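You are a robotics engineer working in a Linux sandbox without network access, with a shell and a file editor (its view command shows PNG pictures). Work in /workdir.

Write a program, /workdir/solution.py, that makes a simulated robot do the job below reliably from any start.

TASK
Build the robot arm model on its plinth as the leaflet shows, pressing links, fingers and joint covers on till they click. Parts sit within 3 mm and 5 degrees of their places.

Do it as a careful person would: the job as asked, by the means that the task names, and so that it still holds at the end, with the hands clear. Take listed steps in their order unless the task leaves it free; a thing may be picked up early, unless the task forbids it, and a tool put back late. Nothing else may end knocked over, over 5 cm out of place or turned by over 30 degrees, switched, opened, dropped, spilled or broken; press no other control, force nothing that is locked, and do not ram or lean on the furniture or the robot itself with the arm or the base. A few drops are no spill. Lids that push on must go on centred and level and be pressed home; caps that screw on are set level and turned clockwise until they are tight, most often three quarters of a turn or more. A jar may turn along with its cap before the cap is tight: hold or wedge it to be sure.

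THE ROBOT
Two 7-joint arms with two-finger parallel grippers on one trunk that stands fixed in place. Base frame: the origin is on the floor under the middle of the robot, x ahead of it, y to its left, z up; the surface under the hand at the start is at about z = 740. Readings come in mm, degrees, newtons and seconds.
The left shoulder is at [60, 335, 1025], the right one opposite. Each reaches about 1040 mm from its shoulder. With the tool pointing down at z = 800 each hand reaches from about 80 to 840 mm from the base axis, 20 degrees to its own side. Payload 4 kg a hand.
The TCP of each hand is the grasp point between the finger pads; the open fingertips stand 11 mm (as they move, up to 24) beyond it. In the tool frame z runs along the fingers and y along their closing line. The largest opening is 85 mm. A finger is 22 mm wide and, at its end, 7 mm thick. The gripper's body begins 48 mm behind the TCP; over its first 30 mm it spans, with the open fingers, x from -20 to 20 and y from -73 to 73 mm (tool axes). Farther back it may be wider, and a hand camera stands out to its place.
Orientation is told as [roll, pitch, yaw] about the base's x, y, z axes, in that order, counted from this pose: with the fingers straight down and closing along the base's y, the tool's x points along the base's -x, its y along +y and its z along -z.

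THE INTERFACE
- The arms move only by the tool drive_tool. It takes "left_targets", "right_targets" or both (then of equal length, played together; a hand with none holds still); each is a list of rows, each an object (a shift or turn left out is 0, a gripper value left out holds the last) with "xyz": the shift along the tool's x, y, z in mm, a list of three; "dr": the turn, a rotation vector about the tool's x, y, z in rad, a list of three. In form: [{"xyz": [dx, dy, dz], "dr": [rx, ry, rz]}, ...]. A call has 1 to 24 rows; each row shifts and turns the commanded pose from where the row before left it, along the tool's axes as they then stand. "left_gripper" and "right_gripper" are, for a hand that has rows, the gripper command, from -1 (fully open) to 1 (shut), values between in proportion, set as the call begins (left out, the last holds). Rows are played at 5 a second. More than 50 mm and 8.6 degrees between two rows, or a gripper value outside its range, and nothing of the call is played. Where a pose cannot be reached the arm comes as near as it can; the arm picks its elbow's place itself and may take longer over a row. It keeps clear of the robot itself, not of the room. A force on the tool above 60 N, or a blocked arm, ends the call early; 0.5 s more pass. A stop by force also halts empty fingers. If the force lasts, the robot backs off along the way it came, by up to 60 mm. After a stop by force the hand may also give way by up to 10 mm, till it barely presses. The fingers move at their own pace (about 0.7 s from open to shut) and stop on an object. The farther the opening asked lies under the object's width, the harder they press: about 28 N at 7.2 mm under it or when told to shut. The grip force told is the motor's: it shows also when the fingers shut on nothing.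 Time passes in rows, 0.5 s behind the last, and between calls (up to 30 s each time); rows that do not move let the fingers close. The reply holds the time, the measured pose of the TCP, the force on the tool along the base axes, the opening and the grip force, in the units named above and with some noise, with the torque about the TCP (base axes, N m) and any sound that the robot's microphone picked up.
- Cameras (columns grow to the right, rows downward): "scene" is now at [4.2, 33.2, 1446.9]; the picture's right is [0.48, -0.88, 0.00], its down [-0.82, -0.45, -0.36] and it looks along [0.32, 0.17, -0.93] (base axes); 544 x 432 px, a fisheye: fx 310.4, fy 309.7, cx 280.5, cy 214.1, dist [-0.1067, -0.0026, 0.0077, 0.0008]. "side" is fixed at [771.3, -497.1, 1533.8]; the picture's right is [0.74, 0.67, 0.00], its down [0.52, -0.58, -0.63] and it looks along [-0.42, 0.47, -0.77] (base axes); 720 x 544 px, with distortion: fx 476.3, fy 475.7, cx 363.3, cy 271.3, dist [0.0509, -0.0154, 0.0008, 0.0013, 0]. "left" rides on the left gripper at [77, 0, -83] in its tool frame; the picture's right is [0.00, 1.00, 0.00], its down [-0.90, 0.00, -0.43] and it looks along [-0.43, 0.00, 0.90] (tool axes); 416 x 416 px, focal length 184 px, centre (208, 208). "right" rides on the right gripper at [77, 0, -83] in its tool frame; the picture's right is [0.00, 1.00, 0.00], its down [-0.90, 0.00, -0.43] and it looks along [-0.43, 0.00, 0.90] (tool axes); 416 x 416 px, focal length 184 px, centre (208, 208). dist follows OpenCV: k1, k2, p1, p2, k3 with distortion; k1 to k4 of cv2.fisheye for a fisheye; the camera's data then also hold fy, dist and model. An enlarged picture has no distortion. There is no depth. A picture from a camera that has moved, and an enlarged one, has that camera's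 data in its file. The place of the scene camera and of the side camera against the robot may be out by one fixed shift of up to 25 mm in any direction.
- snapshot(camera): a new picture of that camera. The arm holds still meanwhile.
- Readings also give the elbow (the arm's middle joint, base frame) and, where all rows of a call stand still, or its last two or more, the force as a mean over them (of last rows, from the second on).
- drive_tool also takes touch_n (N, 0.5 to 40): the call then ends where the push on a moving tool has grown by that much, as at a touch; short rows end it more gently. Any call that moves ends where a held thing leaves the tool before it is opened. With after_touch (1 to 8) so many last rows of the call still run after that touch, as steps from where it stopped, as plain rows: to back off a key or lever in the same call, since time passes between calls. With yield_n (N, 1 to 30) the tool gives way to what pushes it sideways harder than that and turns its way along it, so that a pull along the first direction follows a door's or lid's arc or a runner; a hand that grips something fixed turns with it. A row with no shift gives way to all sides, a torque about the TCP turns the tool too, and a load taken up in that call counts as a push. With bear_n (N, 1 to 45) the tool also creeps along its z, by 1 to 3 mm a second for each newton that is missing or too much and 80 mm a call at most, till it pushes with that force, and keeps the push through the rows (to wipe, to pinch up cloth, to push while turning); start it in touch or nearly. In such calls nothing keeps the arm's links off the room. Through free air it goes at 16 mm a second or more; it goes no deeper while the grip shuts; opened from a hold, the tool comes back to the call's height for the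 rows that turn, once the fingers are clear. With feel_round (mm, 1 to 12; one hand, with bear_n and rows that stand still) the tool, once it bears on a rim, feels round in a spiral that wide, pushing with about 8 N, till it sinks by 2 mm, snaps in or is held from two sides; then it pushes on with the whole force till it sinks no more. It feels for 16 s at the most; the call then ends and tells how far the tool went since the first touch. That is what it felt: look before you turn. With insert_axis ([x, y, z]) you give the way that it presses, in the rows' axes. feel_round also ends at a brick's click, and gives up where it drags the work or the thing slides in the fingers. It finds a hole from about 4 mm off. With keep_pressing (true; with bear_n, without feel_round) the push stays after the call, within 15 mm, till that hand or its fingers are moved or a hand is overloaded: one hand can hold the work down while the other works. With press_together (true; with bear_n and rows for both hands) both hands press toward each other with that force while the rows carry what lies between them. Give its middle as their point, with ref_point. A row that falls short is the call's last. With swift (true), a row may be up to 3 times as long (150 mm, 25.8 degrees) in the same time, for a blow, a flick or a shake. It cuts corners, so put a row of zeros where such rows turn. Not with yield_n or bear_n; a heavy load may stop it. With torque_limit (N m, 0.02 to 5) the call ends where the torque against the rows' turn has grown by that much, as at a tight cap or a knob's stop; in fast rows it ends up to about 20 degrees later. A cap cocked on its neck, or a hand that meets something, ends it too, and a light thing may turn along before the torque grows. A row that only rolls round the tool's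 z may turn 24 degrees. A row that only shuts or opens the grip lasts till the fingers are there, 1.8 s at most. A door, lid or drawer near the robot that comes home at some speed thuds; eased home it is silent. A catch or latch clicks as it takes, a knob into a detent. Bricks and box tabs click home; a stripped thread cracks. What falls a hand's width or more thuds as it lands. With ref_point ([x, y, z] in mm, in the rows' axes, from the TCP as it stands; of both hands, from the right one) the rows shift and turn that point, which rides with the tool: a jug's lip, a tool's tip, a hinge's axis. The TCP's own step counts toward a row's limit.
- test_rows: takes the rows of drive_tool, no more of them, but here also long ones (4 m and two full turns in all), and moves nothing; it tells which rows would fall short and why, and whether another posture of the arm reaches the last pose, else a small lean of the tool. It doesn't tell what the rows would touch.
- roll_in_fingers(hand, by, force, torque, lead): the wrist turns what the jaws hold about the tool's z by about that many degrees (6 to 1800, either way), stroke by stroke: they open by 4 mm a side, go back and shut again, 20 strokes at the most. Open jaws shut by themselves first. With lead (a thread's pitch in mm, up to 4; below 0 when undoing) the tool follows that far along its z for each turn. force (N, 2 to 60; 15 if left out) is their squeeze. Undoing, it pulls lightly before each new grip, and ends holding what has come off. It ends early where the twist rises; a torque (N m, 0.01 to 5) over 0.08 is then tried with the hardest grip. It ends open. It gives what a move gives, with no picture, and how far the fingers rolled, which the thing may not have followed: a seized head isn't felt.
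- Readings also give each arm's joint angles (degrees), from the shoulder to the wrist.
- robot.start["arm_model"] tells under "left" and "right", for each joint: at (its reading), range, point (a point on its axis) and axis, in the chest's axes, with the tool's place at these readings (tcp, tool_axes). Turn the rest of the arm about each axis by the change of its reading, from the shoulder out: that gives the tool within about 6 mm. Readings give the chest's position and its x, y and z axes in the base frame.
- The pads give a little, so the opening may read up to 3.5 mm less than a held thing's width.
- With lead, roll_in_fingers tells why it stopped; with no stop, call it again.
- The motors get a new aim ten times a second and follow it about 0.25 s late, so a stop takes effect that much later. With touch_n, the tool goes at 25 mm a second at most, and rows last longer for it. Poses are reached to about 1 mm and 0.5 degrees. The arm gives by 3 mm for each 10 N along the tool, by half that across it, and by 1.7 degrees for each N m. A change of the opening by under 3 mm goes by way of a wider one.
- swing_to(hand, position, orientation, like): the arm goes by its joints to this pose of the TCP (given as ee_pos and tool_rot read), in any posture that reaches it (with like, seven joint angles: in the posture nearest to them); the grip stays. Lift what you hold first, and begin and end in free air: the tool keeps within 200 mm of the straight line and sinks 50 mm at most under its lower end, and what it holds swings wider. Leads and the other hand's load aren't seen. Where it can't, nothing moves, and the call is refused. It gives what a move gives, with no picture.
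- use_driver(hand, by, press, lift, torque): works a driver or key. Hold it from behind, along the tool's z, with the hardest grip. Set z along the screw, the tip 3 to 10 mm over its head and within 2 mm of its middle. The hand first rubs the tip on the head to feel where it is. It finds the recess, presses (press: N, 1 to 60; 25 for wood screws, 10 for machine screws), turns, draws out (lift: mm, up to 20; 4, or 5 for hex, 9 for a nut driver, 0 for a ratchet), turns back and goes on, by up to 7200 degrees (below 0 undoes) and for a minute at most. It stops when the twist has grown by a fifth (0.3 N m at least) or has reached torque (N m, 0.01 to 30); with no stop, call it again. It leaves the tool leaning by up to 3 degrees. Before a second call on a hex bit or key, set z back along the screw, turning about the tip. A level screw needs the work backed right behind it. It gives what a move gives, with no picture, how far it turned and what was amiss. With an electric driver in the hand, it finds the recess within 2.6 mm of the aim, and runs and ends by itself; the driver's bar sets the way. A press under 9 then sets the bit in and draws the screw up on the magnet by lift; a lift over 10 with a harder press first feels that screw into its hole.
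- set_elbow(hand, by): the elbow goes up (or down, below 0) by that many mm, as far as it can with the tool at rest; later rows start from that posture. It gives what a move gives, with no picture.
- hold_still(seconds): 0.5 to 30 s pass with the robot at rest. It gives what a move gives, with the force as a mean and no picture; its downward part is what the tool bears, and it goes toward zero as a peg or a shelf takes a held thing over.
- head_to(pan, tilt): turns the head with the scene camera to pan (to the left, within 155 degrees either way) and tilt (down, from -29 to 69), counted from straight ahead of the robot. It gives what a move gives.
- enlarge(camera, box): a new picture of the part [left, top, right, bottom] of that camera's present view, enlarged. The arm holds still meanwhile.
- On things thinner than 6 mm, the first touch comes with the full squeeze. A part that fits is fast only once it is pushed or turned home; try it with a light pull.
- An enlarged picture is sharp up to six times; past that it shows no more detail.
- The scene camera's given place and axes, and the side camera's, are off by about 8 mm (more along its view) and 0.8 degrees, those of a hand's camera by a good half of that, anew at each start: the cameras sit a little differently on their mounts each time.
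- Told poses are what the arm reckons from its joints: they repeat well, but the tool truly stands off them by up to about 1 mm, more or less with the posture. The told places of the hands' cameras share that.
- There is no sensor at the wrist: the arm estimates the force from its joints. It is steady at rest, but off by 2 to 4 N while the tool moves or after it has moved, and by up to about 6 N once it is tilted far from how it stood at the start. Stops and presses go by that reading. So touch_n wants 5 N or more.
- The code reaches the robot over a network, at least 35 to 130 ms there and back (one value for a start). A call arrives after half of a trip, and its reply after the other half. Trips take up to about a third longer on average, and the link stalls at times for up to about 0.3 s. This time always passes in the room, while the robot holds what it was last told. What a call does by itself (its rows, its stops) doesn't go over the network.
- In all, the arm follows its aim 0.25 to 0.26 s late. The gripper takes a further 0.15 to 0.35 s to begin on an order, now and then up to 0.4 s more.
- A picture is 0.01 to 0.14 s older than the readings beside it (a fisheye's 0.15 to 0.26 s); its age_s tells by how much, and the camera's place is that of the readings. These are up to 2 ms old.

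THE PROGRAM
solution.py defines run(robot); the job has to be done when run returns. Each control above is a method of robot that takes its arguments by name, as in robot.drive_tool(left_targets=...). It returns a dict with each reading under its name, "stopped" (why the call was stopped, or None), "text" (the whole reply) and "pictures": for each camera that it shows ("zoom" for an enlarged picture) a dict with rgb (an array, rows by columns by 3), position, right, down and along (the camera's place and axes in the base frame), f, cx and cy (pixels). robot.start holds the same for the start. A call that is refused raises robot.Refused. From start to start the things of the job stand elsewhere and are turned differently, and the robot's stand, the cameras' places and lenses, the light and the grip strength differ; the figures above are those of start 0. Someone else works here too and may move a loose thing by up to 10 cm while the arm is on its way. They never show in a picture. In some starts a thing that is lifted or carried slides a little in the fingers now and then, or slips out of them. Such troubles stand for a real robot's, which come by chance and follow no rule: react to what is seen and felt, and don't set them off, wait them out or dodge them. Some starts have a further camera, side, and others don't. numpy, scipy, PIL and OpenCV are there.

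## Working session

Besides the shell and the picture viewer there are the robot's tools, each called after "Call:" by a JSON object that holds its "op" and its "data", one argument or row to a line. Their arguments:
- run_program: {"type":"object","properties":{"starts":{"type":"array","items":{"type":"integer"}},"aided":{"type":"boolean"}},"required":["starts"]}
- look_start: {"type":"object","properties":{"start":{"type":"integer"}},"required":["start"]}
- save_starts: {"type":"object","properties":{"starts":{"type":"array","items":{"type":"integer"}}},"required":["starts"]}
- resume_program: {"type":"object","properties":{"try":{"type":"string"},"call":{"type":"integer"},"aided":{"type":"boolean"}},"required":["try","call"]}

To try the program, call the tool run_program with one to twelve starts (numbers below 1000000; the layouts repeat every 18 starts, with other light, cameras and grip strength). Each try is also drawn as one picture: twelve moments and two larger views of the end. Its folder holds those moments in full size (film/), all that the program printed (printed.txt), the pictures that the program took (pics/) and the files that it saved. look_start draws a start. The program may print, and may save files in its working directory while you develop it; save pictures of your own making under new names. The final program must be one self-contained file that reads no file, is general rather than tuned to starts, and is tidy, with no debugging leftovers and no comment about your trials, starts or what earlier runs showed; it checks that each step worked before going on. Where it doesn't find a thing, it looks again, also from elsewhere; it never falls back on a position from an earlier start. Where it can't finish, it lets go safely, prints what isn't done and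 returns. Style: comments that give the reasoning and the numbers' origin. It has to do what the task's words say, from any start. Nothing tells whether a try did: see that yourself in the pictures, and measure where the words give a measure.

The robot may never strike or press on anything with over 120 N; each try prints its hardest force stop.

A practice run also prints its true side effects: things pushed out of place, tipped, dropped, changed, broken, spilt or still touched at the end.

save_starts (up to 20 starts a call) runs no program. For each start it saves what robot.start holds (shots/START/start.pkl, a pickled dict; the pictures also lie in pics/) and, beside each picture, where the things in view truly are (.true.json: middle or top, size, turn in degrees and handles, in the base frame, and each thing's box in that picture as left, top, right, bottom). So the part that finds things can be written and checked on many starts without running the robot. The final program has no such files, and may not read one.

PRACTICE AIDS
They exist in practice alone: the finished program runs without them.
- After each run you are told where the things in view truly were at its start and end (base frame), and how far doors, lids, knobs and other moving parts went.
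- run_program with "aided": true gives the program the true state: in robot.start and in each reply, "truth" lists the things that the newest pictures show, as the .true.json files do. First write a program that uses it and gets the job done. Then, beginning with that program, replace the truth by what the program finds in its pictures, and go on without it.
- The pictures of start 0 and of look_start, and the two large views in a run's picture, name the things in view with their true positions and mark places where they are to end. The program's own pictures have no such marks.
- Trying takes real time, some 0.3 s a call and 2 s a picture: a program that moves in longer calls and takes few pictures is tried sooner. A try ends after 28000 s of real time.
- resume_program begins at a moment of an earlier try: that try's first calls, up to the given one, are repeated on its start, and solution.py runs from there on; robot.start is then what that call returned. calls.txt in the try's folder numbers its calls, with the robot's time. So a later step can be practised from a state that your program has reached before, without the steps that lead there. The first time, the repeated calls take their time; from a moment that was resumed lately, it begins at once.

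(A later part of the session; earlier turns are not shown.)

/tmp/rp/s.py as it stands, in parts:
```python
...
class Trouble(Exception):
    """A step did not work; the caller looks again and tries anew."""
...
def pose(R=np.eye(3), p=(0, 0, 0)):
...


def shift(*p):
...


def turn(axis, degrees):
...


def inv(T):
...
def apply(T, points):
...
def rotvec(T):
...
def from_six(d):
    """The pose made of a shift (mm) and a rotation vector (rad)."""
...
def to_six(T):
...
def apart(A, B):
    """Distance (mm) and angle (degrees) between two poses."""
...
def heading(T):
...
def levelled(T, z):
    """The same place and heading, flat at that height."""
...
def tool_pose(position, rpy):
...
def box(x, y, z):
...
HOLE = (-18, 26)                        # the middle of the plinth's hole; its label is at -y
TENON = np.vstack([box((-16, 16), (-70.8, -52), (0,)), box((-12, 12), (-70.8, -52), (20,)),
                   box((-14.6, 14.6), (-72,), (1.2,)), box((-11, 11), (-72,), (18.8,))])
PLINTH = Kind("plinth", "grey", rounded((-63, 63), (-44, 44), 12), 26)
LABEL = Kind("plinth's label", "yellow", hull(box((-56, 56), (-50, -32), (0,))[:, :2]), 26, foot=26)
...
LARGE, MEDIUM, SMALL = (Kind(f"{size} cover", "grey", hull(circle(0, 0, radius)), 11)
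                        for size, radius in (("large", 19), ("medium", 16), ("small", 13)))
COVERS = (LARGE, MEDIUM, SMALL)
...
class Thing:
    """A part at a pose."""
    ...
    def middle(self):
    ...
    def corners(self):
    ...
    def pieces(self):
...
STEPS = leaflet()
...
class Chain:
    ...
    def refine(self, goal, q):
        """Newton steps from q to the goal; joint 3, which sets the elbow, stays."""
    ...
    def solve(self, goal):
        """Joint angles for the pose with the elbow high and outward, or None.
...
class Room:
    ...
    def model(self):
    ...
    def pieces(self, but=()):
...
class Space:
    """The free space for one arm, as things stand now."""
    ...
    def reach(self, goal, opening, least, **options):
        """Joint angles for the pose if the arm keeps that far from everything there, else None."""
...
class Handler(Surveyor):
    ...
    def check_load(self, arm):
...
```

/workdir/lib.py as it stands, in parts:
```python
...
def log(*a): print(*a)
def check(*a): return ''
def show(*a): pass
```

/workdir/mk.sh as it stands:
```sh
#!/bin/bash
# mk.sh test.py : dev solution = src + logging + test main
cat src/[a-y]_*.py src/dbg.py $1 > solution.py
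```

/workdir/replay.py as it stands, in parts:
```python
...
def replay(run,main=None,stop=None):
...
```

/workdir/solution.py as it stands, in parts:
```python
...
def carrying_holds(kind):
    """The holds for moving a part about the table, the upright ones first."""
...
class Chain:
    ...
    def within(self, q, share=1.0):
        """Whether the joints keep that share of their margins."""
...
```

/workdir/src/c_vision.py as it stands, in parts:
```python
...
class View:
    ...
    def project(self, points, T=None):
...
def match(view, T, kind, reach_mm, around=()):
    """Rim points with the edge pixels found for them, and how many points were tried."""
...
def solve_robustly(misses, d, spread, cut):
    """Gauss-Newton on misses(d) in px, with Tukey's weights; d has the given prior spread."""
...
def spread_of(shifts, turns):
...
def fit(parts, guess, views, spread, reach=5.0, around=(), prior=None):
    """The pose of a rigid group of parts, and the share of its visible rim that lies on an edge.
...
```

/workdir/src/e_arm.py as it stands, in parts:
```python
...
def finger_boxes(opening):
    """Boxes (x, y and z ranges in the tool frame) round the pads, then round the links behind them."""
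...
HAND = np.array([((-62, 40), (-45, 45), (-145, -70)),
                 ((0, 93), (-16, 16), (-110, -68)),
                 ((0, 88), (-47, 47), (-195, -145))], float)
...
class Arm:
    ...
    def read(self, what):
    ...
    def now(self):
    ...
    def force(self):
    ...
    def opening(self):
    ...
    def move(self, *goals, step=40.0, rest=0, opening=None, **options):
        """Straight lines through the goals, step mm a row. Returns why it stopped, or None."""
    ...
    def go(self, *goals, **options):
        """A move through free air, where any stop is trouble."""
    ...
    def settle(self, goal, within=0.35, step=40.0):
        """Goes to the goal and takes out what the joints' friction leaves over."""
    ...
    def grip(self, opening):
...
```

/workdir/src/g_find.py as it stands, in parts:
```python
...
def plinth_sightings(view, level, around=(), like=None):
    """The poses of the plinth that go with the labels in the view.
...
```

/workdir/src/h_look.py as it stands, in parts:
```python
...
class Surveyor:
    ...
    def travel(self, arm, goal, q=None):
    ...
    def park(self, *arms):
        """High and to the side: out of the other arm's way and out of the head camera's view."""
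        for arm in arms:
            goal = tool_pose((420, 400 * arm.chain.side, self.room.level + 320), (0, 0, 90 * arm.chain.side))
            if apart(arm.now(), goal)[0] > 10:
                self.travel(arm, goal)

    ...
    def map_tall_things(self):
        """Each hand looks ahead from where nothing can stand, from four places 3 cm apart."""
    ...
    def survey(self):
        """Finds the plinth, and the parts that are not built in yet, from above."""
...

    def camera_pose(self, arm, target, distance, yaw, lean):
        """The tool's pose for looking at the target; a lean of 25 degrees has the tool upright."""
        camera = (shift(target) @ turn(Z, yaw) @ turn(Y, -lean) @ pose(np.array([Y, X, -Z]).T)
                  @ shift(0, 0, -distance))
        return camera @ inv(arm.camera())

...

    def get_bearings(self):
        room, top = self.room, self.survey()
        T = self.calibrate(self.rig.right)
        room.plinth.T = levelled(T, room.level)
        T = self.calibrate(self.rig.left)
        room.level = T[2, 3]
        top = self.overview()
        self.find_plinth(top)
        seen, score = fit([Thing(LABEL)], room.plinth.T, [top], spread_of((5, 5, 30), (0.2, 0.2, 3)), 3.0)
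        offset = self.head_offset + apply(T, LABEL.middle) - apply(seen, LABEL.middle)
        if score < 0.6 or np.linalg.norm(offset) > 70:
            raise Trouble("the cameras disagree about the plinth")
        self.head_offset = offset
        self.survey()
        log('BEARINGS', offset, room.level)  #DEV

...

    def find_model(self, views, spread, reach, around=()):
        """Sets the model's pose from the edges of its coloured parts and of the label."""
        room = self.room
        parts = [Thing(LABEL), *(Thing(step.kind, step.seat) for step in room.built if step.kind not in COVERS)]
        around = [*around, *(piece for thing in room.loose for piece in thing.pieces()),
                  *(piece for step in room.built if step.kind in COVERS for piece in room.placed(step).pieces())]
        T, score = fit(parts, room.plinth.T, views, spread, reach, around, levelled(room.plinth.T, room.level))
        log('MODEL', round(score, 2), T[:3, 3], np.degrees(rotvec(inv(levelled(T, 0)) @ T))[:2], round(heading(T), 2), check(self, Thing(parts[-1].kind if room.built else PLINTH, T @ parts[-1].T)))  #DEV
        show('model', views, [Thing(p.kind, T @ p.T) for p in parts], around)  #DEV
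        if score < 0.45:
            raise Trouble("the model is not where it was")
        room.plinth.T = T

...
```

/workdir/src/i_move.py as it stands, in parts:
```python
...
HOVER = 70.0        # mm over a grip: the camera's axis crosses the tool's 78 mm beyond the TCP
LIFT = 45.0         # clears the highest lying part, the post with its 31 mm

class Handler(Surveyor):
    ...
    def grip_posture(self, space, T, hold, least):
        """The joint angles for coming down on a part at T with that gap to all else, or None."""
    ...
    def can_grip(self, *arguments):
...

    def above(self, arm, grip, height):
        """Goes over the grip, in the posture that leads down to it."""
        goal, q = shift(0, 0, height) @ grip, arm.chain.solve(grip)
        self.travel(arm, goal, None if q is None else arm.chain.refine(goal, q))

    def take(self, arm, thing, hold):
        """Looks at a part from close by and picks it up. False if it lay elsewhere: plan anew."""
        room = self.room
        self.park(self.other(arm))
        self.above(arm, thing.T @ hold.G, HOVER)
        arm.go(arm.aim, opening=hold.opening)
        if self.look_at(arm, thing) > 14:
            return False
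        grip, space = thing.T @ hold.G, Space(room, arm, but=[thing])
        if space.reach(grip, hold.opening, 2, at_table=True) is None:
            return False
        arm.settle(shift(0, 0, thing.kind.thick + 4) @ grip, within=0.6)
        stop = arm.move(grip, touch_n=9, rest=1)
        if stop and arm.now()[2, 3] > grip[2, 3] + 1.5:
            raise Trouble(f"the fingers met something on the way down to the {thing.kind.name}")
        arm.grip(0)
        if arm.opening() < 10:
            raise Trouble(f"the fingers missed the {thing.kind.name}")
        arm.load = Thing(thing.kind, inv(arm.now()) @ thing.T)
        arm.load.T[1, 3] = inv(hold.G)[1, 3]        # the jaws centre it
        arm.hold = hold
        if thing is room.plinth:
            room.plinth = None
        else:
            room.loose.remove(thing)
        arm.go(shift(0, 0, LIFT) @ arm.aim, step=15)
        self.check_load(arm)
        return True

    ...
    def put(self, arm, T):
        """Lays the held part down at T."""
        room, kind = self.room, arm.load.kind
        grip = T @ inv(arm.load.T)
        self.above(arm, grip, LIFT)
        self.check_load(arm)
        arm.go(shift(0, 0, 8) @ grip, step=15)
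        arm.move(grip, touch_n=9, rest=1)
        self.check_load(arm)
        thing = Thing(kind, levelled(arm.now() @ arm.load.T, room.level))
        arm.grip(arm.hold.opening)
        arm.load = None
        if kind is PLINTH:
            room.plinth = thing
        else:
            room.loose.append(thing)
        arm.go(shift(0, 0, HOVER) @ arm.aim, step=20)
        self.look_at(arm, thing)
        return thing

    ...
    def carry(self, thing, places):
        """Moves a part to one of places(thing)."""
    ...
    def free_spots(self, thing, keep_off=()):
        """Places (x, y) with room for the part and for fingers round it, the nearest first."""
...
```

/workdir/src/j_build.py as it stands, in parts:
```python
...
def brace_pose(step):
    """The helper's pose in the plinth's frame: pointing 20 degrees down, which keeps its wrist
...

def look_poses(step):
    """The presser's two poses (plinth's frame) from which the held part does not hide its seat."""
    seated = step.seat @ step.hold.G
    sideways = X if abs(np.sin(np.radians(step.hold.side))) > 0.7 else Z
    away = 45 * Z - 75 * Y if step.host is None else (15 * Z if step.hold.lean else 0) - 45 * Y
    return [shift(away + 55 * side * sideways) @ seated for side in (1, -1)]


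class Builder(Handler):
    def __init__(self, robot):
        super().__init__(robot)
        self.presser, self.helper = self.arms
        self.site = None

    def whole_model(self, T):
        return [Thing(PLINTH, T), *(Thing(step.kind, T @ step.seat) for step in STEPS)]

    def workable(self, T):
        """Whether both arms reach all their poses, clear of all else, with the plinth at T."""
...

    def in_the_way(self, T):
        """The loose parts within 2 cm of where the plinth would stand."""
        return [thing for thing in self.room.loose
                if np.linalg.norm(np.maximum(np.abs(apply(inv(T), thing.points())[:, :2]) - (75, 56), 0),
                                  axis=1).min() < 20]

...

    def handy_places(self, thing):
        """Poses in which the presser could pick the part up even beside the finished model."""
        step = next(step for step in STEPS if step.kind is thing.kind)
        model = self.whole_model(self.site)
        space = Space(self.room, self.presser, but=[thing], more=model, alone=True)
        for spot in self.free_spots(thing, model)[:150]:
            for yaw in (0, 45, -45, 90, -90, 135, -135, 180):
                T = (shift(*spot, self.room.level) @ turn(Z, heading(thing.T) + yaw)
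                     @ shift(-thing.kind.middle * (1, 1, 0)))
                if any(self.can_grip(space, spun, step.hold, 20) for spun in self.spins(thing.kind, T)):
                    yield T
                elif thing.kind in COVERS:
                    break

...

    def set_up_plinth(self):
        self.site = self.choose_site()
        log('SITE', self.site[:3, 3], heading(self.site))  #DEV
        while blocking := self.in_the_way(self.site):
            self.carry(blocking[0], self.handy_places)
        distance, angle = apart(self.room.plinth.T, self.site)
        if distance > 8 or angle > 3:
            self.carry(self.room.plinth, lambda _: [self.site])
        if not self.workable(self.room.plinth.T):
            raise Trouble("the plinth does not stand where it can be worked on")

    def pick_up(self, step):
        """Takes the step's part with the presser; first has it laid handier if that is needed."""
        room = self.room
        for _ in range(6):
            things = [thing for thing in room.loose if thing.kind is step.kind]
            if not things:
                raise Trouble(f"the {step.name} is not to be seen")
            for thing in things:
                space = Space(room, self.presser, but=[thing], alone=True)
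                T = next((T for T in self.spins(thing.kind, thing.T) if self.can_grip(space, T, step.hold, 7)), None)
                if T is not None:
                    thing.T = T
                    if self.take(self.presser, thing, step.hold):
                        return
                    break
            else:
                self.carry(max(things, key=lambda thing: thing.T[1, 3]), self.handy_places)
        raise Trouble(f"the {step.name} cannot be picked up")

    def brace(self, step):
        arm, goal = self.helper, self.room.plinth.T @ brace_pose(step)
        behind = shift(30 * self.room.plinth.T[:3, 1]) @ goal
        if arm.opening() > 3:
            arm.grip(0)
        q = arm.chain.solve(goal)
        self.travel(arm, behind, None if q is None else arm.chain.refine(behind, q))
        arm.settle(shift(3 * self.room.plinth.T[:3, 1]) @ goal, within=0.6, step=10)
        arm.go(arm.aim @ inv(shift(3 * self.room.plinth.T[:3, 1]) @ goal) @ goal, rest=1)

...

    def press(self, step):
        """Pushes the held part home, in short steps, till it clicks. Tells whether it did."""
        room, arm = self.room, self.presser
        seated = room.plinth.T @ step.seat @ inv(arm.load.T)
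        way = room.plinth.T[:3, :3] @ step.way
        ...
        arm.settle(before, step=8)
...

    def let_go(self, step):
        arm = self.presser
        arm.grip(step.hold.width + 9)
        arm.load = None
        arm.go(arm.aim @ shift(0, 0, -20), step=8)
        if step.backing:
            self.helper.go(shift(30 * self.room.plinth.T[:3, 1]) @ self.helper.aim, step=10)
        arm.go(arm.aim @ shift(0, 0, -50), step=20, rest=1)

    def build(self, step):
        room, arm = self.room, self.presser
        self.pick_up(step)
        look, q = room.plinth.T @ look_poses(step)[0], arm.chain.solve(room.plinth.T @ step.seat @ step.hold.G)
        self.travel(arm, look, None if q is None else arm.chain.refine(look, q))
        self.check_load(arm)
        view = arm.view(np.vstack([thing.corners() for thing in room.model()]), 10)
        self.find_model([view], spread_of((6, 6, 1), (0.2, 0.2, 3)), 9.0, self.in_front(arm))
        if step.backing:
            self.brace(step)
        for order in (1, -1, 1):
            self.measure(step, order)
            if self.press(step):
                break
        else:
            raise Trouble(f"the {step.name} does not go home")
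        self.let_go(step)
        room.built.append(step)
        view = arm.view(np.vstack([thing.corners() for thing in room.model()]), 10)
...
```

```bash
cd /workdir && python3 - <<'E'
p='src/h_look.py'; s=open(p).read()
a=s.index('    def camera_pose('); b=s.index('    def get_bearings(')
s=s[:a]+'''    def camera_pose(self, arm, target, distance, yaw, lean, aside=(0, 0, 0)):
        """The tool's pose for looking at the target; a lean of 25 degrees has the tool upright."""
        camera = (shift(target) @ turn(Z, yaw) @ turn(Y, -lean) @ pose(np.array([Y, X, -Z]).T)
                  @ shift(0, 0, -distance) @ shift(aside))
        return camera @ inv(arm.camera())

    def calibration_poses(self, arm, target):
        """Long shifts without a turn show how the camera is turned; turns show where it sits."""
        space = Space(self.room, arm)

        def reached(yaw, lean, asides=((0, 0, 0),)):
            poses = [self.camera_pose(arm, target, 230, yaw, lean, aside) for aside in asides]
            return [(T, q) for T in poses if (q := space.reach(T, 85, 35)) is not None]

        yaws = range(0, 360, 30)
        cross = ((0, 0, 20), (-130, 30, 0), (0, 170, -100), (130, 30, 0))
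        chosen = max((reached(yaw, 25, cross) for yaw in yaws), key=len)
        turned = [pair for lean in (25, -8, 52) for yaw in yaws for pair in reached(yaw, lean)]
        if len(chosen) < 3 or len(turned) < 4:
            raise Trouble(f"the {arm.name} camera cannot look at the plinth")
        for _ in range(4):
            unlike = [min(apart(T, other)[1] + 150 * np.linalg.norm(T[:3, 2] - other[:3, 2])
                          for other, _ in chosen) for T, _ in turned]
            chosen.append(turned.pop(int(np.argmax(unlike))))
        return chosen[:-4] + sorted(chosen[-4:], key=lambda pair: abs(pair[1][6] - chosen[0][1][6]))

    def calibrate(self, arm):
        """Finds how the hand's camera really sits: the plinth's label has to come out at the same
        place from all sides. Returns the plinth's pose, which gives the table's height."""
        room, label, found = self.room, Thing(LABEL, self.room.plinth.T), []
        for T, q in self.calibration_poses(arm, label.middle()):
            self.travel(arm, T, q)
            arm.go(arm.aim, rest=1)
            if not found:           # the head camera's word is good to some 4 cm only
                view = arm.view(label.corners(), 90)
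                label.T = next(plinth_sightings(view, room.level, room.tall, label.T), label.T)
            view = arm.view(label.corners(), 20)
            T, score = fit([Thing(LABEL)], label.T, [view], spread_of(8, (1, 1, 2)), 14.0)
            if score > 0.6:
                found.append((view, *match(view, T, LABEL, 0.5)[:3]))
        if len(found) < 6:
            raise Trouble("the plinth's label is not where it was")
        prior = levelled(label.T, room.level)

        def misses(d):
            T, error, *arm_errors = map(from_six, d.reshape(-1, 6))
            return np.concatenate([
                np.sum((view.project(apply(prior @ T, points), view.told @ error @ own) - edges) * normals, 1)
                for own, (view, points, normals, edges) in zip(arm_errors, found)])

        # The plinth lies level; the mount is off by about 5 mm and 0.5 degrees, the arm by under 1 mm.
        spread = np.r_[spread_of(20, (0.02, 0.02, 5)), spread_of(6, 0.6), np.tile(spread_of(0.4, 0.07), len(found))]
        d = np.zeros(len(spread))
        for cut in (200, 50, 12, 4):
            d = solve_robustly(misses, d, spread, cut)
        log('CAL', arm.name, len(found), d[6:9], np.degrees(d[9:12]), 'level', round(room.level + d[2], 2), 'miss', np.percentile(np.abs(misses(d)), (50, 90)), 'own', np.abs(d / spread)[12:].reshape(-1, 6).max(0), check(self, Thing(PLINTH, prior @ from_six(d[:6]))), round(heading(prior @ from_six(d[:6])), 1))  #DEV
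        if np.percentile(np.abs(misses(d)), 90) > 3 or np.abs(d / spread).max() > 6:
            raise Trouble("the views of the plinth's label disagree")
        arm.mount_error = from_six(d[6:12])
        self.park(arm)
        return prior @ from_six(d[:6])

'''+s[b:]
a=s.index('    def find_model(')
s=s[:a]+'''    def model_view(self, arm, points=None):
        """A picture of the model, or of these points of it; a held part hides some of it."""
        if points is None:
            things = self.room.model()
            points = np.vstack([thing.corners() for thing in things[1:] or [Thing(LABEL, things[0].T)]])
        view = arm.view(points, 12)
        if arm.load:
            view.hidden += [apply(arm.now(), piece) for piece in arm.load.pieces()]
        return view

    def find_model(self, views, reach):
        """Sets the model's pose from the edges of its coloured parts, or of the label before any.

        The post stands loose in its hole and leans by some 2 degrees under the parts' weight. The
        plinth's frame is taken to lean with it, so that the seats keep their places in that frame.
        """
        room, foot = self.room, shift(*HOLE, PLINTH.thick - 10)
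        parts = [Thing(step.kind, inv(foot) @ step.seat) for step in room.built if step.kind not in COVERS]
        around = [piece for thing in room.loose + room.model() for piece in thing.pieces()
                  if thing in room.loose or thing.kind in COVERS]
        if parts:
            around.append(apply(room.plinth.T @ STEPS[0].seat, TENON))
        spread = spread_of((6, 6, 2), (1.5, 0.6, 2) if parts else (0.15, 0.15, 2))
        parts = parts or [Thing(LABEL, inv(foot))]
        T, score = fit(parts, room.plinth.T @ foot, views, spread, reach, around,
                       levelled(room.plinth.T @ foot, room.level + foot[2, 3]))
        log('MODEL', len(views), round(score, 2), (T @ inv(foot))[:3, 3], np.degrees(rotvec(inv(levelled(T, 0)) @ T))[:2], round(heading(T), 2), check(self, Thing(parts[-1].kind if room.built else PLINTH, T @ parts[-1].T)))  #DEV
        show('model', views, [Thing(p.kind, T @ p.T) for p in parts], around)  #DEV
        if score < 0.45:
            raise Trouble("the model is not where it was")
        room.plinth.T = T @ inv(foot)

    def find_load(self, arm):
        """Sets the held part's pose in the tool. It may slide and spin between the pads, no more."""
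        load, tool = arm.load, arm.now()
        view = arm.view(apply(tool, load.corners()), 10)
        around = [piece for thing in self.room.things() for piece in thing.pieces()
                  if thing.kind.colour == load.kind.colour]
        T, score = fit([load], tool, [view], spread_of((2, 1, 2), (0.3, 2, 0.7)), 5.0, around)
        log('LOAD', load.kind.name, round(score, 2), (d := to_six(inv(tool) @ T))[:3], np.degrees(d[3:]), check(self, Thing(load.kind, T @ load.T)))  #DEV
        show('load', [view], [Thing(load.kind, T @ load.T)], around)  #DEV
        if score > 0.5:
            load.T = inv(tool) @ T @ load.T
        return score > 0.5
'''
open(p,'w').write(s)

p='src/j_build.py'; s=open(p).read()
a=s.index('def look_poses('); b=s.index('class Builder')
s=s[:a]+'''def look_poses(step):
    """The presser's two poses (plinth's frame) from which the held part does not hide its seat."""
    if step.host is None:       # the label shows only from well back
        away, aside = 30 * Z - 160 * Y, 85 * X
    else:
        away = (12 * Z if step.hold.lean else 0) - (55 if step.kind is LARGE else 42) * Y
        aside = (40 + 0.65 * step.hold.width) * (X if abs(np.sin(np.radians(step.hold.side))) > 0.7 else Z)
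    return [shift(away + side * aside) @ step.seat @ step.hold.G for side in (1, -1)]


'''+s[b:]
a=s.index('    def brace('); b=s.index('    def press(')
s=s[:a]+'''    def come_near(self, arm, goal, away):
        """Goes to a pose that is shifted away from the goal, in the posture that leads to it."""
        start, q = shift(away) @ goal, arm.chain.solve(goal)
        self.travel(arm, start, None if q is None else arm.chain.refine(start, q))

    def brace(self, step):
        """Sets the helper's shut fingertips 1 mm behind the joint; the post rocks that far."""
        arm, goal = self.helper, self.room.plinth.T @ brace_pose(step)
        back = self.room.plinth.T[:3, 1]
        if arm.opening() > 3:
            arm.grip(0)
        if apart(arm.now(), goal)[0] > 40:
            self.come_near(arm, goal, 30 * back)
        arm.settle(shift(5 * back) @ goal, within=0.7, step=10)
        arm.go(shift(-4 * back) @ arm.aim, rest=1, step=2)

    def unbrace(self, step):
        if step.backing:
            self.helper.go(shift(25 * self.room.plinth.T[:3, 1]) @ self.helper.aim, step=10)

    def measure(self, step, order):
        """Looks at the seat from both sides, and at the held part."""
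        room, arm, views, seen = self.room, self.presser, [], False
        for look in look_poses(step)[::order]:
            arm.go(room.plinth.T @ look, rest=1, step=25)
            self.check_load(arm)
            seen = self.find_load(arm) or seen
            views.append(self.model_view(arm))
            if len(room.built) > 1:
                views.append(self.model_view(arm, apply(room.plinth.T @ step.seat, box((-28, 28), (-28, 28), (0,)))))
        if not seen:
            raise Trouble(f"the {step.name} cannot be made out in the fingers")
        self.find_model(views, 6.0)

'''+s[b:]
a=s.index('    def let_go(')
s=s[:a]+'''    def let_go(self, step):
        arm = self.presser
        arm.grip(step.hold.width + 9)
        arm.load = None
        arm.go(arm.aim @ shift(0, 0, -20), step=8)
        self.unbrace(step)
        arm.go(arm.aim @ shift(0, 0, -50), step=20, rest=1)

    def build(self, step):
        room, arm = self.room, self.presser
        self.pick_up(step)
        seated = room.plinth.T @ step.seat @ step.hold.G
        self.come_near(arm, seated, (room.plinth.T @ look_poses(step)[0] - seated)[:3, 3])
        self.check_load(arm)
        for order in (1, -1, 1):
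            self.measure(step, order)
            if step.backing:
                self.brace(step)
            if self.press(step):
                break
            self.unbrace(step)
        else:
            raise Trouble(f"the {step.name} does not go home")
        self.let_go(step)
        room.built.append(step)
        self.find_model([self.model_view(arm)], 6.0)
'''
open(p,'w').write(s)
E
cat > tmp/gaps.py <<'E'
exec(open('/workdir/lib.py').read())
for k,step in enumerate(STEPS):
    pts=np.vstack([Thing(PLINTH).points()]+[Thing(s.kind,s.seat).points() for s in STEPS[:k]])
    def gap(T,w,load=False):
        boxes=np.vstack([finger_boxes(w),HAND]); local=apply(inv(T),pts)
        o=np.abs(local[:,None]-boxes.mean(2))-np.ptp(boxes,axis=2)/2
        g=np.linalg.norm(np.maximum(o,0),axis=2).min()
        if load: g=min(g,cKDTree(pts).query(apply(T@inv(step.hold.G),step.kind.points))[0].min())
        return round(g,1)
    a,b=look_poses(step); seated=step.seat@step.hold.G; pre=shift(-step.way*(step.depth+18))@seated
    line=lambda a,b:min(gap(a+(b-a)*t,step.hold.width,True) for t in np.linspace(0,1,12))
    print(step.name,round(step.hold.width,1),'looks',line(a,b),'to pre',line(a,pre),line(b,pre),'seated',gap(seated,step.hold.width),'opened',gap(seated,step.hold.width+9),'brace',step.backing and gap(shift(0,10,0)@brace_pose(step),0))
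E
python3 tmp/gaps.py
cat > tmp/x.py <<'E'
def run(robot):
    import traceback
    b=Builder(robot)
    try:
        b.park(*b.arms); b.map_tall_things(); b.get_bearings(); b.set_up_plinth()
        for step in STEPS:
            log('STEP',step.name); b.build(step)
            if step is STEPS[0] and PUSH:
                b.park(b.presser); a=b.helper; a.grip(0)
                top=apply(b.room.plinth.T@step.seat,(0,25.9,10)); G=tool_pose(top+24*Z,(0,0,180))
                b.come_near(a,G,40*Z); a.go(shift(0,0,4)@G,step=10,rest=2); f0=a.force(); b.rig.heard=''
                for d in (-3,-6,-9,-12):
                    a.move(shift(0,0,d)@G,step=2,rest=2); log('POSTPUSH',a.now()[2,3]-G[2,3],a.force()-f0,b.rig.heard.split())
                a.go(shift(0,0,60)@G,step=10); b.park(a)
        b.park(*b.arms); print('done')
    except Exception:
        print(traceback.format_exc()[-400:])
PUSH=True
E
./mk.sh tmp/x.py
```

```text
shoulder post 51.8 looks 68.7 to pre 13.6 13.7 seated 20.1 opened 20.1 brace None
upper arm 47.8 looks 31.0 to pre 18.0 18.0 seated 2.5 opened 6.0 brace 10.1
forearm 39.7 looks 32.0 to pre 18.0 18.0 seated 2.1 opened 3.7 brace 10.0
gripper body 60.9 looks 31.1 to pre 18.0 18.0 seated 2.5 opened 7.0 brace 10.1
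inner finger 18.0 looks 34.0 to pre 18.0 18.0 seated 2.0 opened 2.5 brace 10.0
outer finger 18.0 looks 30.0 to pre 18.0 17.9 seated 2.0 opened 2.5 brace 10.0
small cover 26.0 looks 32.7 to pre 18.0 18.0 seated 2.1 opened 2.8 brace 10.1
medium cover 32.0 looks 17.8 to pre 16.9 18.0 seated 2.1 opened 2.9 brace 10.0
large cover 38.0 looks 15.6 to pre 11.0 18.0 seated 2.2 opened 3.5 brace 10.1
```

Call:
{"op": "run_program", "data": {
  "starts": [1,2],
  "aided": true
}}

```text
start 1: the program ran to its end; ended at 226 s after 131 calls; force stops 0; side effects: none; picture: runs/014_start1/film.png
truly, at the start (base frame, mm): model plinth middle [545.0, 96.0, 753.0], turned -144.0 degrees; shoulder post middle [352.0, 45.0, 755.0], turned -103.0 degrees; upper arm link middle [451.0, 333.0, 753.0], turned 135.0 degrees; forearm link middle [603.0, 377.0, 752.0], turned -77.0 degrees; gripper body middle [444.0, -94.0, 751.0], turned -165.0 degrees; gripper finger middle [620.0, -180.0, 746.0], turned -99.0 degrees; gripper finger middle [375.0, -99.0, 746.0], turned 156.0 degrees; large joint cover middle [303.0, -154.0, 746.0], turned -119.0 degrees; medium joint cover middle [409.0, 204.0, 746.0], turned -33.0 degrees; small joint cover middle [507.0, -201.0, 746.0], turned 164.0 degrees; orange t-shirt middle [503.0, -416.0, 756.0], its own corners (two of the hem, then the upper outer ends) [[363.0, -507.0, 742.0], [474.0, -379.0, 741.0], [523.0, -384.0, 745.0], [305.0, -437.0, 749.0]], the middle of its top edge [492.0, -310.0, 743.0], 33% lying open
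truly, at the end (base frame, mm): model plinth middle [531.0, 30.0, 753.0], turned -180.0 degrees; shoulder post middle [412.0, 61.0, 765.0], turned 124.0 degrees; upper arm link middle [451.0, 333.0, 753.0], turned 135.0 degrees; forearm link middle [603.0, 377.0, 752.0], turned -77.0 degrees; gripper body middle [444.0, -94.0, 751.0], turned -165.0 degrees; gripper finger middle [620.0, -180.0, 746.0], turned -99.0 degrees; gripper finger middle [375.0, -99.0, 746.0], turned 156.0 degrees; large joint cover middle [303.0, -154.0, 746.0], turned -119.0 degrees; medium joint cover middle [409.0, 204.0, 746.0], turned -33.0 degrees; small joint cover middle [507.0, -201.0, 746.0], turned 164.0 degrees; orange t-shirt middle [503.0, -416.0, 756.0], its own corners (two of the hem, then the upper outer ends) [[363.0, -507.0, 742.0], [474.0, -379.0, 741.0], [523.0, -384.0, 745.0], [305.0, -437.0, 749.0]], the middle of its top edge [492.0, -310.0, 743.0], 33% lying open; robot model leaflet middle [800.0, 23.0, 873.0], turned -90.0 degrees
 ~~~~~~~~~~~~~~~~~~~~~~~~~~~~^^^^^^^^^
  File "solution.py", line 812, in travel
    self.arm.swing(self.chain.forward(k)[0], k)
    ~~~~~~~~~~~~~~^^^^^^^^^^^^^^^^^^^^^^^^^^^^^
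  File "solution.py", line 615, in swing
    raise Trouble(f"{self.name} arm: {reply['stopped']}")
<run_path>.Trouble: left arm: stopped (left hand): the held thing left the tool; the commanded pose is now the measured one

start 2: the program ran to its end; ended at 126 s after 65 calls; force stops 0; side effects: none; picture: runs/014_start2/film.png
truly, at the start (base frame, mm): model plinth middle [422.0, -190.0, 753.0], turned -13.0 degrees; shoulder post middle [366.0, 27.0, 755.0], turned -58.0 degrees; upper arm link middle [354.0, 208.0, 753.0], turned 105.0 degrees; forearm link middle [549.0, 48.0, 752.0], turned -82.0 degrees; gripper body middle [284.0, -123.0, 751.0], turned -179.0 degrees; gripper finger middle [493.0, -320.0, 746.0], turned -3.0 degrees; gripper finger middle [524.0, -59.0, 746.0], turned 97.0 degrees; large joint cover middle [611.0, -354.0, 746.0], turned 173.0 degrees; medium joint cover middle [552.0, -220.0, 746.0], turned -100.0 degrees; small joint cover middle [450.0, -77.0, 746.0], turned -59.0 degrees; robot model leaflet middle [769.0, -88.0, 873.0], turned -85.0 degrees
truly, at the end (base frame, mm): model plinth middle [422.0, -190.0, 753.0], turned -13.0 degrees; shoulder post middle [366.0, 27.0, 755.0], turned -58.0 degrees; upper arm link middle [354.0, 208.0, 753.0], turned 105.0 degrees; forearm link middle [549.0, 48.0, 752.0], turned -82.0 degrees; gripper body middle [284.0, -123.0, 751.0], turned -179.0 degrees; gripper finger middle [493.0, -320.0, 746.0], turned -3.0 degrees; gripper finger middle [524.0, -59.0, 746.0], turned 97.0 degrees; large joint cover middle [611.0, -354.0, 746.0], turned 173.0 degrees; medium joint cover middle [552.0, -220.0, 746.0], turned -100.0 degrees; small joint cover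 middle [450.0, -77.0, 746.0], turned -59.0 degrees; orange t-shirt middle [453.0, -616.0, 756.0], its own corners (two of the hem, then the upper outer ends) [[313.0, -707.0, 742.0], [425.0, -579.0, 741.0], [474.0, -584.0, 745.0], [256.0, -637.0, 749.0]], the middle of its top edge [442.0, -510.0, 743.0], 33% lying open
bearings
    T = self.calibrate(self.rig.left)
  File "solution.py", line 1095, in calibrate
    for T, q in self.calibration_poses(arm, label.middle()):
                ~~~~~~~~~~~~~~~~~~~~~~^^^^^^^^^^^^^^^^^^^^^
  File "solution.py", line 1084, in calibration_poses
    raise Trouble(f"the {arm.name} camera cannot look at the plinth")
<run_path>.Trouble: the left camera cannot look at the plinth
```

```bash
cd /workdir && grep -v '^   #' runs/014_start1/log.txt | cut -c1-230 | grep -v SURVEY; tail -7 runs/014_start1/log.txt | cut -c1-260; grep CAL runs/014_start2/log.txt; python3 mont.py tmp/m.png 2 600 1.0 $(ls runs/014_start1/film/* | tail -2)
```

```text
CAL right 8 [1.11 1.36 2.58] [ 0.03  0.28 -0.06] level 740.27 miss [0.09 0.25] own [0.46 0.32 0.19 0.37 0.34 0.14] TRUTH d [-0.6  0.4  0.3] yaw -144.0 tilt 0 -143.9
CAL left 8 [ 1.97 -2.09 -1.5 ] [-0.06 -0.02 -0.07] level 740.22 miss [0.14 0.29] own [0.54 0.52 0.34 0.44 0.44 0.14] TRUTH d [0.1 0.8 0.2] yaw -144.0 tilt 0 -143.9
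BEARINGS [-13.9   15.27  12.01] 740.2239186466717
SITE [530.    30.   740.22] 180.0
CARRY plinth left 0 0 [545.06  96.71 753.18] -> [530.    30.   753.22] -36
LOOK plinth 22 [545.21  96.78 753.22] -143.9 moved 0.3 TRUTH d [0.2 0.8 0.2] yaw -144.0 tilt 0
LOOK plinth 22 [530.22  29.95 753.22] -180.0 moved 0.5 TRUTH d [-0.8 -0.   0.2] yaw -180.0 tilt 0
STEP shoulder post
LOOK shoulder post 22 [351.31  45.35 750.22] -103.4 moved 0.4 TRUTH d [-0.7  0.4  0.7] yaw -103.0 tilt 0
LOOK shoulder post 22 [351.31  45.35 750.22] -103.4 moved 0.4 TRUTH d [-0.7  0.4  0.7] yaw -103.0 tilt 0
   #126 210.2 drive l 4  [374.5, 39.6, 789.1] [0.1, -15.1, 166.7] F [1.9, -1.3, 0.9] w 68.0 0.1 q [15, 52, -40, 94, 26, 59, -49]  
   #127 211.9 drive l 2 {'touch_n': 9} [374.7, 40.1, 765.0] [0.1, -15.1, 166.7] F [1.9, -1.9, 0.4] w 68.0 0.1 q [15, 54, -38, 94, 28, 56, -50]  
   #128 213.5 drive l 1 {'left_gripper': 1.0} [374.7, 40.1, 765.3] [0.1, -15.0, 166.7] F [1.9, -1.9, 0.8] w 51.5 38.6 q [15, 54, -38, 94, 28, 56, -50]  
   #129 214.7 drive l 3  [374.7, 39.9, 810.2] [0.1, -15.0, 166.7] F [0.7, 0.6, -0.8] w 51.5 38.8 q [14, 50, -41, 93, 25, 61, -49]  
   #130 221.2 swing l 0  [361.6, 96.1, 829.6] [47.3, 9.3, 126.4] F [0.3, -1.7, -1.1] w 51.5 38.5 q [-18, 58, -43, 101, -7, 56, 45]  
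   #131 226.0 swing l 0  [450.3, 165.0, 892.1] [14.3, 70.9, 101.3] F [2.0, 0.4, 0.5] w 0.0 27.3 q [-47, 64, -46, 109, -36, 50, 132] stopped (left hand): the held thing left the tool; the commanded pose is now the measured one 
CAL right 8 [ -3.87  -0.3  -12.99] [-0.53 -0.27 -0.17] level 740.42 miss [0.17 0.29] own [0.34 0.32 0.27 0.24 0.24 0.14] TRUTH d [0.1 0.4 0.4] yaw -13.0 tilt 0 -13.5
```

View /workdir/tmp/m.png

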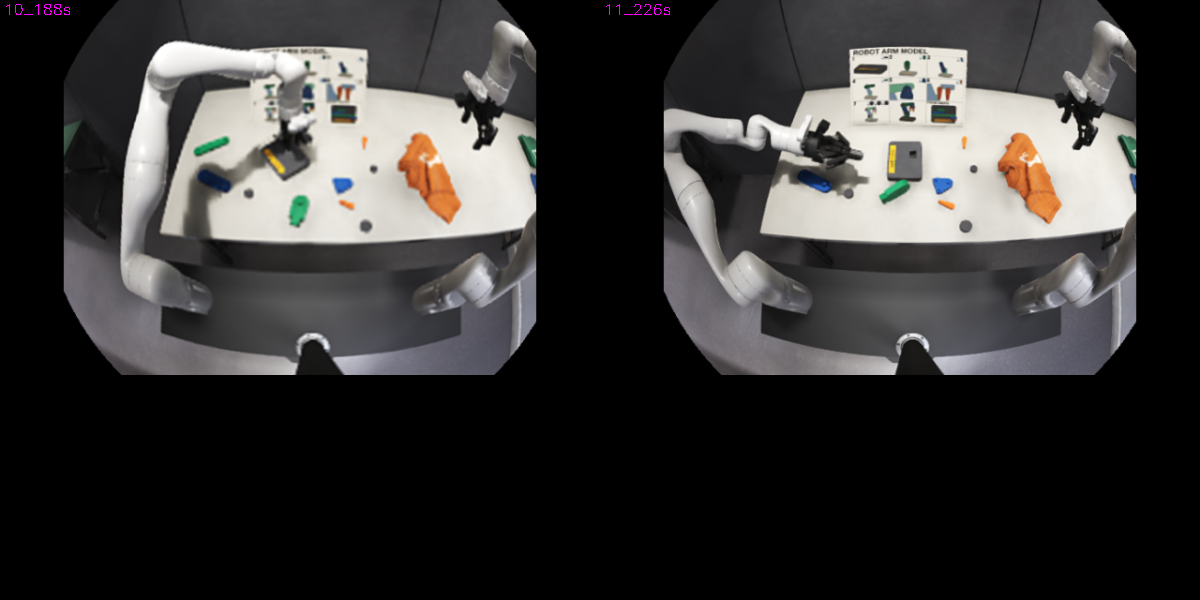

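```bash
cd /workdir
cat > tmp/t.py <<'E'
from replay import *
open('/workdir/tmp/y.py','w').write('''
def run(robot):
    global B
    B=b=Builder(robot)
    try: b.park(*b.arms); b.map_tall_things(); b.get_bearings()
    except Trouble as e: print(e)
''')
g,fr=replay('runs/014_start2','/workdir/tmp/y.py'); globals().update({k:v for k,v in g.items() if k[0]!='_'})
arm=B.rig.left; print(arm.chain.range.T); t=Thing(LABEL,B.room.plinth.T).middle(); print(t)
sp=Space(B.room,arm)
for yaw in range(0,360,30):
    o=[]
    for a in ((0,0,20),(-130,30,0),(0,170,-100),(130,30,0)):
        T=B.camera_pose(arm,t,230,yaw,25,a); q=arm.chain.solve(T); o.append(None if q is None else round(sp.gap(q,85)))
    print(yaw,o)
E
python3 -c "exec(open('tmp/t.py').read())"; grep -h 'gripper.: 1.0' runs/01[234]_start[01]/log.txt | sed 's/.* w /w /; s/ q.*//' | tr '\n' ';'
```

```text
the left camera cannot look at the plinth
[[-175. -126. -175.    2. -175. -117. -175.]
 [ 175.  126.  175.  145.  175.  117.  175.]]
[ 412.56 -229.5   766.  ]
0 [23, None, None, 100]
30 [18, None, None, 100]
60 [15, None, 59, 100]
90 [14, None, 72, 69]
120 [15, 100, 59, 16]
150 [19, 100, 41, None]
180 [24, 100, 32, None]
210 [29, 100, None, None]
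240 [33, 100, None, None]
270 [34, 63, None, None]
300 [32, 16, None, None]
330 [28, None, None, 100]
w 19.5 27.6;w 51.5 27.9;w 19.6 38.9;w 51.5 38.8;w 19.5 27.7;w 19.6 38.5;w 51.5 38.8;w 47.6 38.5;w 0.0 30.8;w 40.0 39.2;w 19.6 39.1;w 51.5 38.6;
```

```bash
cd /workdir && python3 - <<'E'
p='src/h_look.py'; s=open(p).read()
s=s.replace("tool_pose((420, 400 * arm.chain.side,","tool_pose((410, 465 * arm.chain.side,")
open(p,'w').write(s)

p='src/i_move.py'; s=open(p).read()
s=s.replace('''    def above(self, arm, grip, height):
        """Goes over the grip, in the posture that leads down to it."""
        goal, q = shift(0, 0, height) @ grip, arm.chain.solve(grip)
        self.travel(arm, goal, None if q is None else arm.chain.refine(goal, q))

    def take(self, arm, thing, hold):''','''    def come_near(self, arm, goal, away):
        """Goes to a pose that is shifted away from the goal, in the posture that leads to it."""
        start, q = shift(away) @ goal, arm.chain.solve(goal)
        self.travel(arm, start, None if q is None else arm.chain.refine(start, q))

    def take(self, arm, thing, hold, lift=LIFT):''')
s=s.replace("self.above(arm, thing.T @ hold.G, HOVER)","self.come_near(arm, thing.T @ hold.G, HOVER * Z)")
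s=s.replace("self.above(arm, grip, LIFT)","self.come_near(arm, grip, LIFT * Z)")
s=s.replace("arm.go(shift(0, 0, LIFT) @ arm.aim, step=15)","arm.go(shift(0, 0, lift) @ arm.aim, step=15)")
s=s.replace("arm.opening() < 10","arm.opening() < EMPTY")
s=s.replace("LIFT = 45.0 ","EMPTY = 5.0         # the thinnest grip is 11 mm, and the pads give 3.5 mm\nLIFT = 45.0 ")
s=s.replace('''        arm.go(shift(0, 0, 8) @ grip, step=15)
        arm.move(grip, touch_n=9, rest=1)
        self.check_load(arm)
''','''        arm.go(shift(0, 0, 12) @ grip, step=15)
        return self.set_down(arm, grip)

    def set_down(self, arm, grip):
        room, kind = self.room, arm.load.kind
        arm.move(grip, touch_n=9, rest=1)
        self.check_load(arm)
''').replace('''        room, kind = self.room, arm.load.kind
        grip = T @ inv(arm.load.T)''','''        grip = T @ inv(arm.load.T)''')
open(p,'w').write(s)

p='src/j_build.py'; s=open(p).read()
a=s.index('    def come_near('); b=s.index('    def brace(')
s=s[:a]+s[b:]
a=s.index('    def in_the_way('); b=s.index('    def handy_places(')
s=s[:a]+'''    def way_to(self, T):
        """The plinth's poses from where it stands to T, at most 12 mm and 6 degrees apart."""
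        start = levelled(self.room.plinth.T, self.room.level)
        move, yaw = T[:3, 3] - start[:3, 3], heading(inv(start) @ T)
        n = int(max(np.linalg.norm(move) / 12, abs(yaw) / 6)) + 1
        return [shift(move * k / n) @ start @ turn(Z, yaw * k / n) for k in range(n + 1)]

    def in_the_way(self, way):
        """The loose parts within 15 mm of the plinth's way."""
        return [thing for thing in self.room.loose if swept_gap(way, thing.points()[::4]) < 15]

    def choose_site(self):
        """A pose for the plinth with its label to the left hand, about midway between the arms."""
        room, sites = self.room, []
        fixed = room.points(but=room.things())
        fixed = fixed[fixed[:, 2] < room.level + 50]
        least = min(15, swept_gap([room.plinth.T], fixed) - 2)
        for x, y, yaw in itertools.product(range(440, 660, 20), range(-150, 200, 20), (180, 172, 188)):
            T = shift(x, y, room.level) @ turn(Z, yaw)
            way = self.way_to(T)
            on_table = min(map(room.inside, apply(T, box((-75, 75), (-56, 56), (0,))))) > 30
            if on_table and swept_gap(way, fixed) > least:
                sites.append((np.hypot(x - 510, 0.6 * (y + 10)) + 4 * abs(yaw - 180) + 50 * len(self.in_the_way(way)), T))
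        for _, T in sorted(sites, key=lambda site: site[0]):
            if self.workable(T):
                return T
        raise Trouble("there is no room to build the model")

'''+s[b:]
s=s.replace('''        for spot in self.free_spots(thing, model)[:150]:''','''        swept = [Thing(PLINTH, T) for T in self.way_to(self.site)[::2]]
        for spot in self.free_spots(thing, model + swept)[:150]:''')
a=s.index('    def set_up_plinth('); b=s.index('    def pick_up(')
s=s[:a]+'''    def slide_plinth(self, way):
        """Takes the plinth as far along the way as one grip allows. It is heavy for a grip at its
        edge, so it is kept 3 mm over the table."""
        room, options = self.room, []
        for hold, arm in itertools.product(carrying_holds(PLINTH), self.arms):
            space = Space(room, arm, but=[room.plinth], alone=True)
            q, reached = self.grip_posture(space, way[0], hold, 8), 0
            while q is not None and reached < len(way):
                q = arm.chain.refine(way[reached] @ hold.G, q)
                if q is None or not arm.chain.within(q, 0.9) or space.gap(q, hold.opening) < 8:
                    break
                reached += 1
            options.append((reached, arm, hold))
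        reached, arm, hold = max(options, key=lambda option: option[0])
        log('SLIDE', arm.name, hold.side, hold.lean, reached, len(way))  #DEV
        if reached < 2:
            raise Trouble("no hand can move the plinth")
        if self.take(arm, room.plinth, hold, lift=3):
            grips = [T @ inv(arm.load.T) for T in way[1:reached]]
            arm.go(*(shift(0, 0, 3) @ grip for grip in grips))
            self.set_down(arm, grips[-1])

    def set_up_plinth(self):
        room = self.room
        self.site = self.choose_site() if self.site is None else self.site
        log('SITE', self.site[:3, 3], heading(self.site))  #DEV
        for _ in range(14):
            distance, angle = apart(room.plinth.T, self.site)
            if distance < 8 and angle < 3:
                return
            way = self.way_to(self.site)
            if blocking := self.in_the_way(way):
                self.carry(blocking[0], self.handy_places)
            else:
                self.slide_plinth(way)
        raise Trouble("the plinth does not get to where it can be worked on")

'''+s[b:]
s=s.replace('''class Builder(Handler):''','''def swept_gap(way, points):
    """The least level distance from the points to the plinth at any of these poses."""
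    outside = np.abs([apply(inv(T), points)[:, :2] for T in way]) - (75, 56)
    return np.linalg.norm(np.maximum(outside, 0), axis=2).min(initial=np.inf)


class Builder(Handler):''')
s=s.replace("        self.site = None\n","        self.site, self.oriented = None, False\n")
s+='''
    def work(self):
        room = self.room
        if self.oriented:
            self.survey()
        else:
            self.park(*self.arms)
            self.map_tall_things()
            self.get_bearings()
            self.oriented = True
        if not room.built:
            self.set_up_plinth()
        for step in STEPS[len(room.built):]:
            log('STEP', step.name)  #DEV
            self.build(step)
        self.park(*self.arms)

    def recover(self):
        """After trouble: draws the hands back, and lays down what they still hold."""
        for arm in self.arms:
            arm.aim = arm.now()
            if arm.load and (arm.load.kind is PLINTH or arm.opening() < EMPTY):
                arm.grip(arm.hold.opening)
                arm.load = None
            if arm.now()[2, 3] < self.room.level + 230:
                arm.move(arm.aim @ shift(0, 0, -50), step=10)
        for arm in self.arms:
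            if arm.load:
                thing = Thing(arm.load.kind, levelled(arm.now(), self.room.level))
                space = Space(self.room, arm, alone=True)
                T = next(T for T in self.handy_places(thing) if self.can_grip(space, T, arm.hold, 8))
                self.put(arm, T)
'''
open(p,'w').write(s)
E
cat > tmp/x.py <<'E'
def run(robot):
    import traceback
    b=Builder(robot); last=None
    _build=b.build
    def build(step):
        _build(step)
        if step is STEPS[0] and PUSH:
            b.park(b.presser); a=b.helper; a.grip(0)
            top=apply(b.room.plinth.T@step.seat,(0,25.9,10)); G=tool_pose(top+24*Z,(0,0,180))
            b.come_near(a,G,40*Z); a.go(shift(0,0,4)@G,step=10,rest=2); f0=a.force(); b.rig.heard=''
            for d in (-3,-6,-9,-12):
                a.move(shift(0,0,d)@G,step=2,rest=2); log('POSTPUSH',a.now()[2,3]-G[2,3],a.force()-f0,b.rig.heard.split())
            a.go(shift(0,0,60)@G,step=10); b.park(a)
    b.build=build
    try:
        for _ in range(8):
            try:
                b.work(); print('done'); return
            except Trouble as t:
                print(len(b.room.built),str(t)[:70]); log('TROUBLE',t)
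                if str(t)==last and 'left the tool' not in last: return
                last=str(t); b.recover()
    except Exception:
        print(traceback.format_exc()[-400:])
PUSH=True
E
./mk.sh tmp/x.py; python3 -m pyflakes solution.py 2>&1 | head
```

```text
python3.13: No module named pyflakes
```

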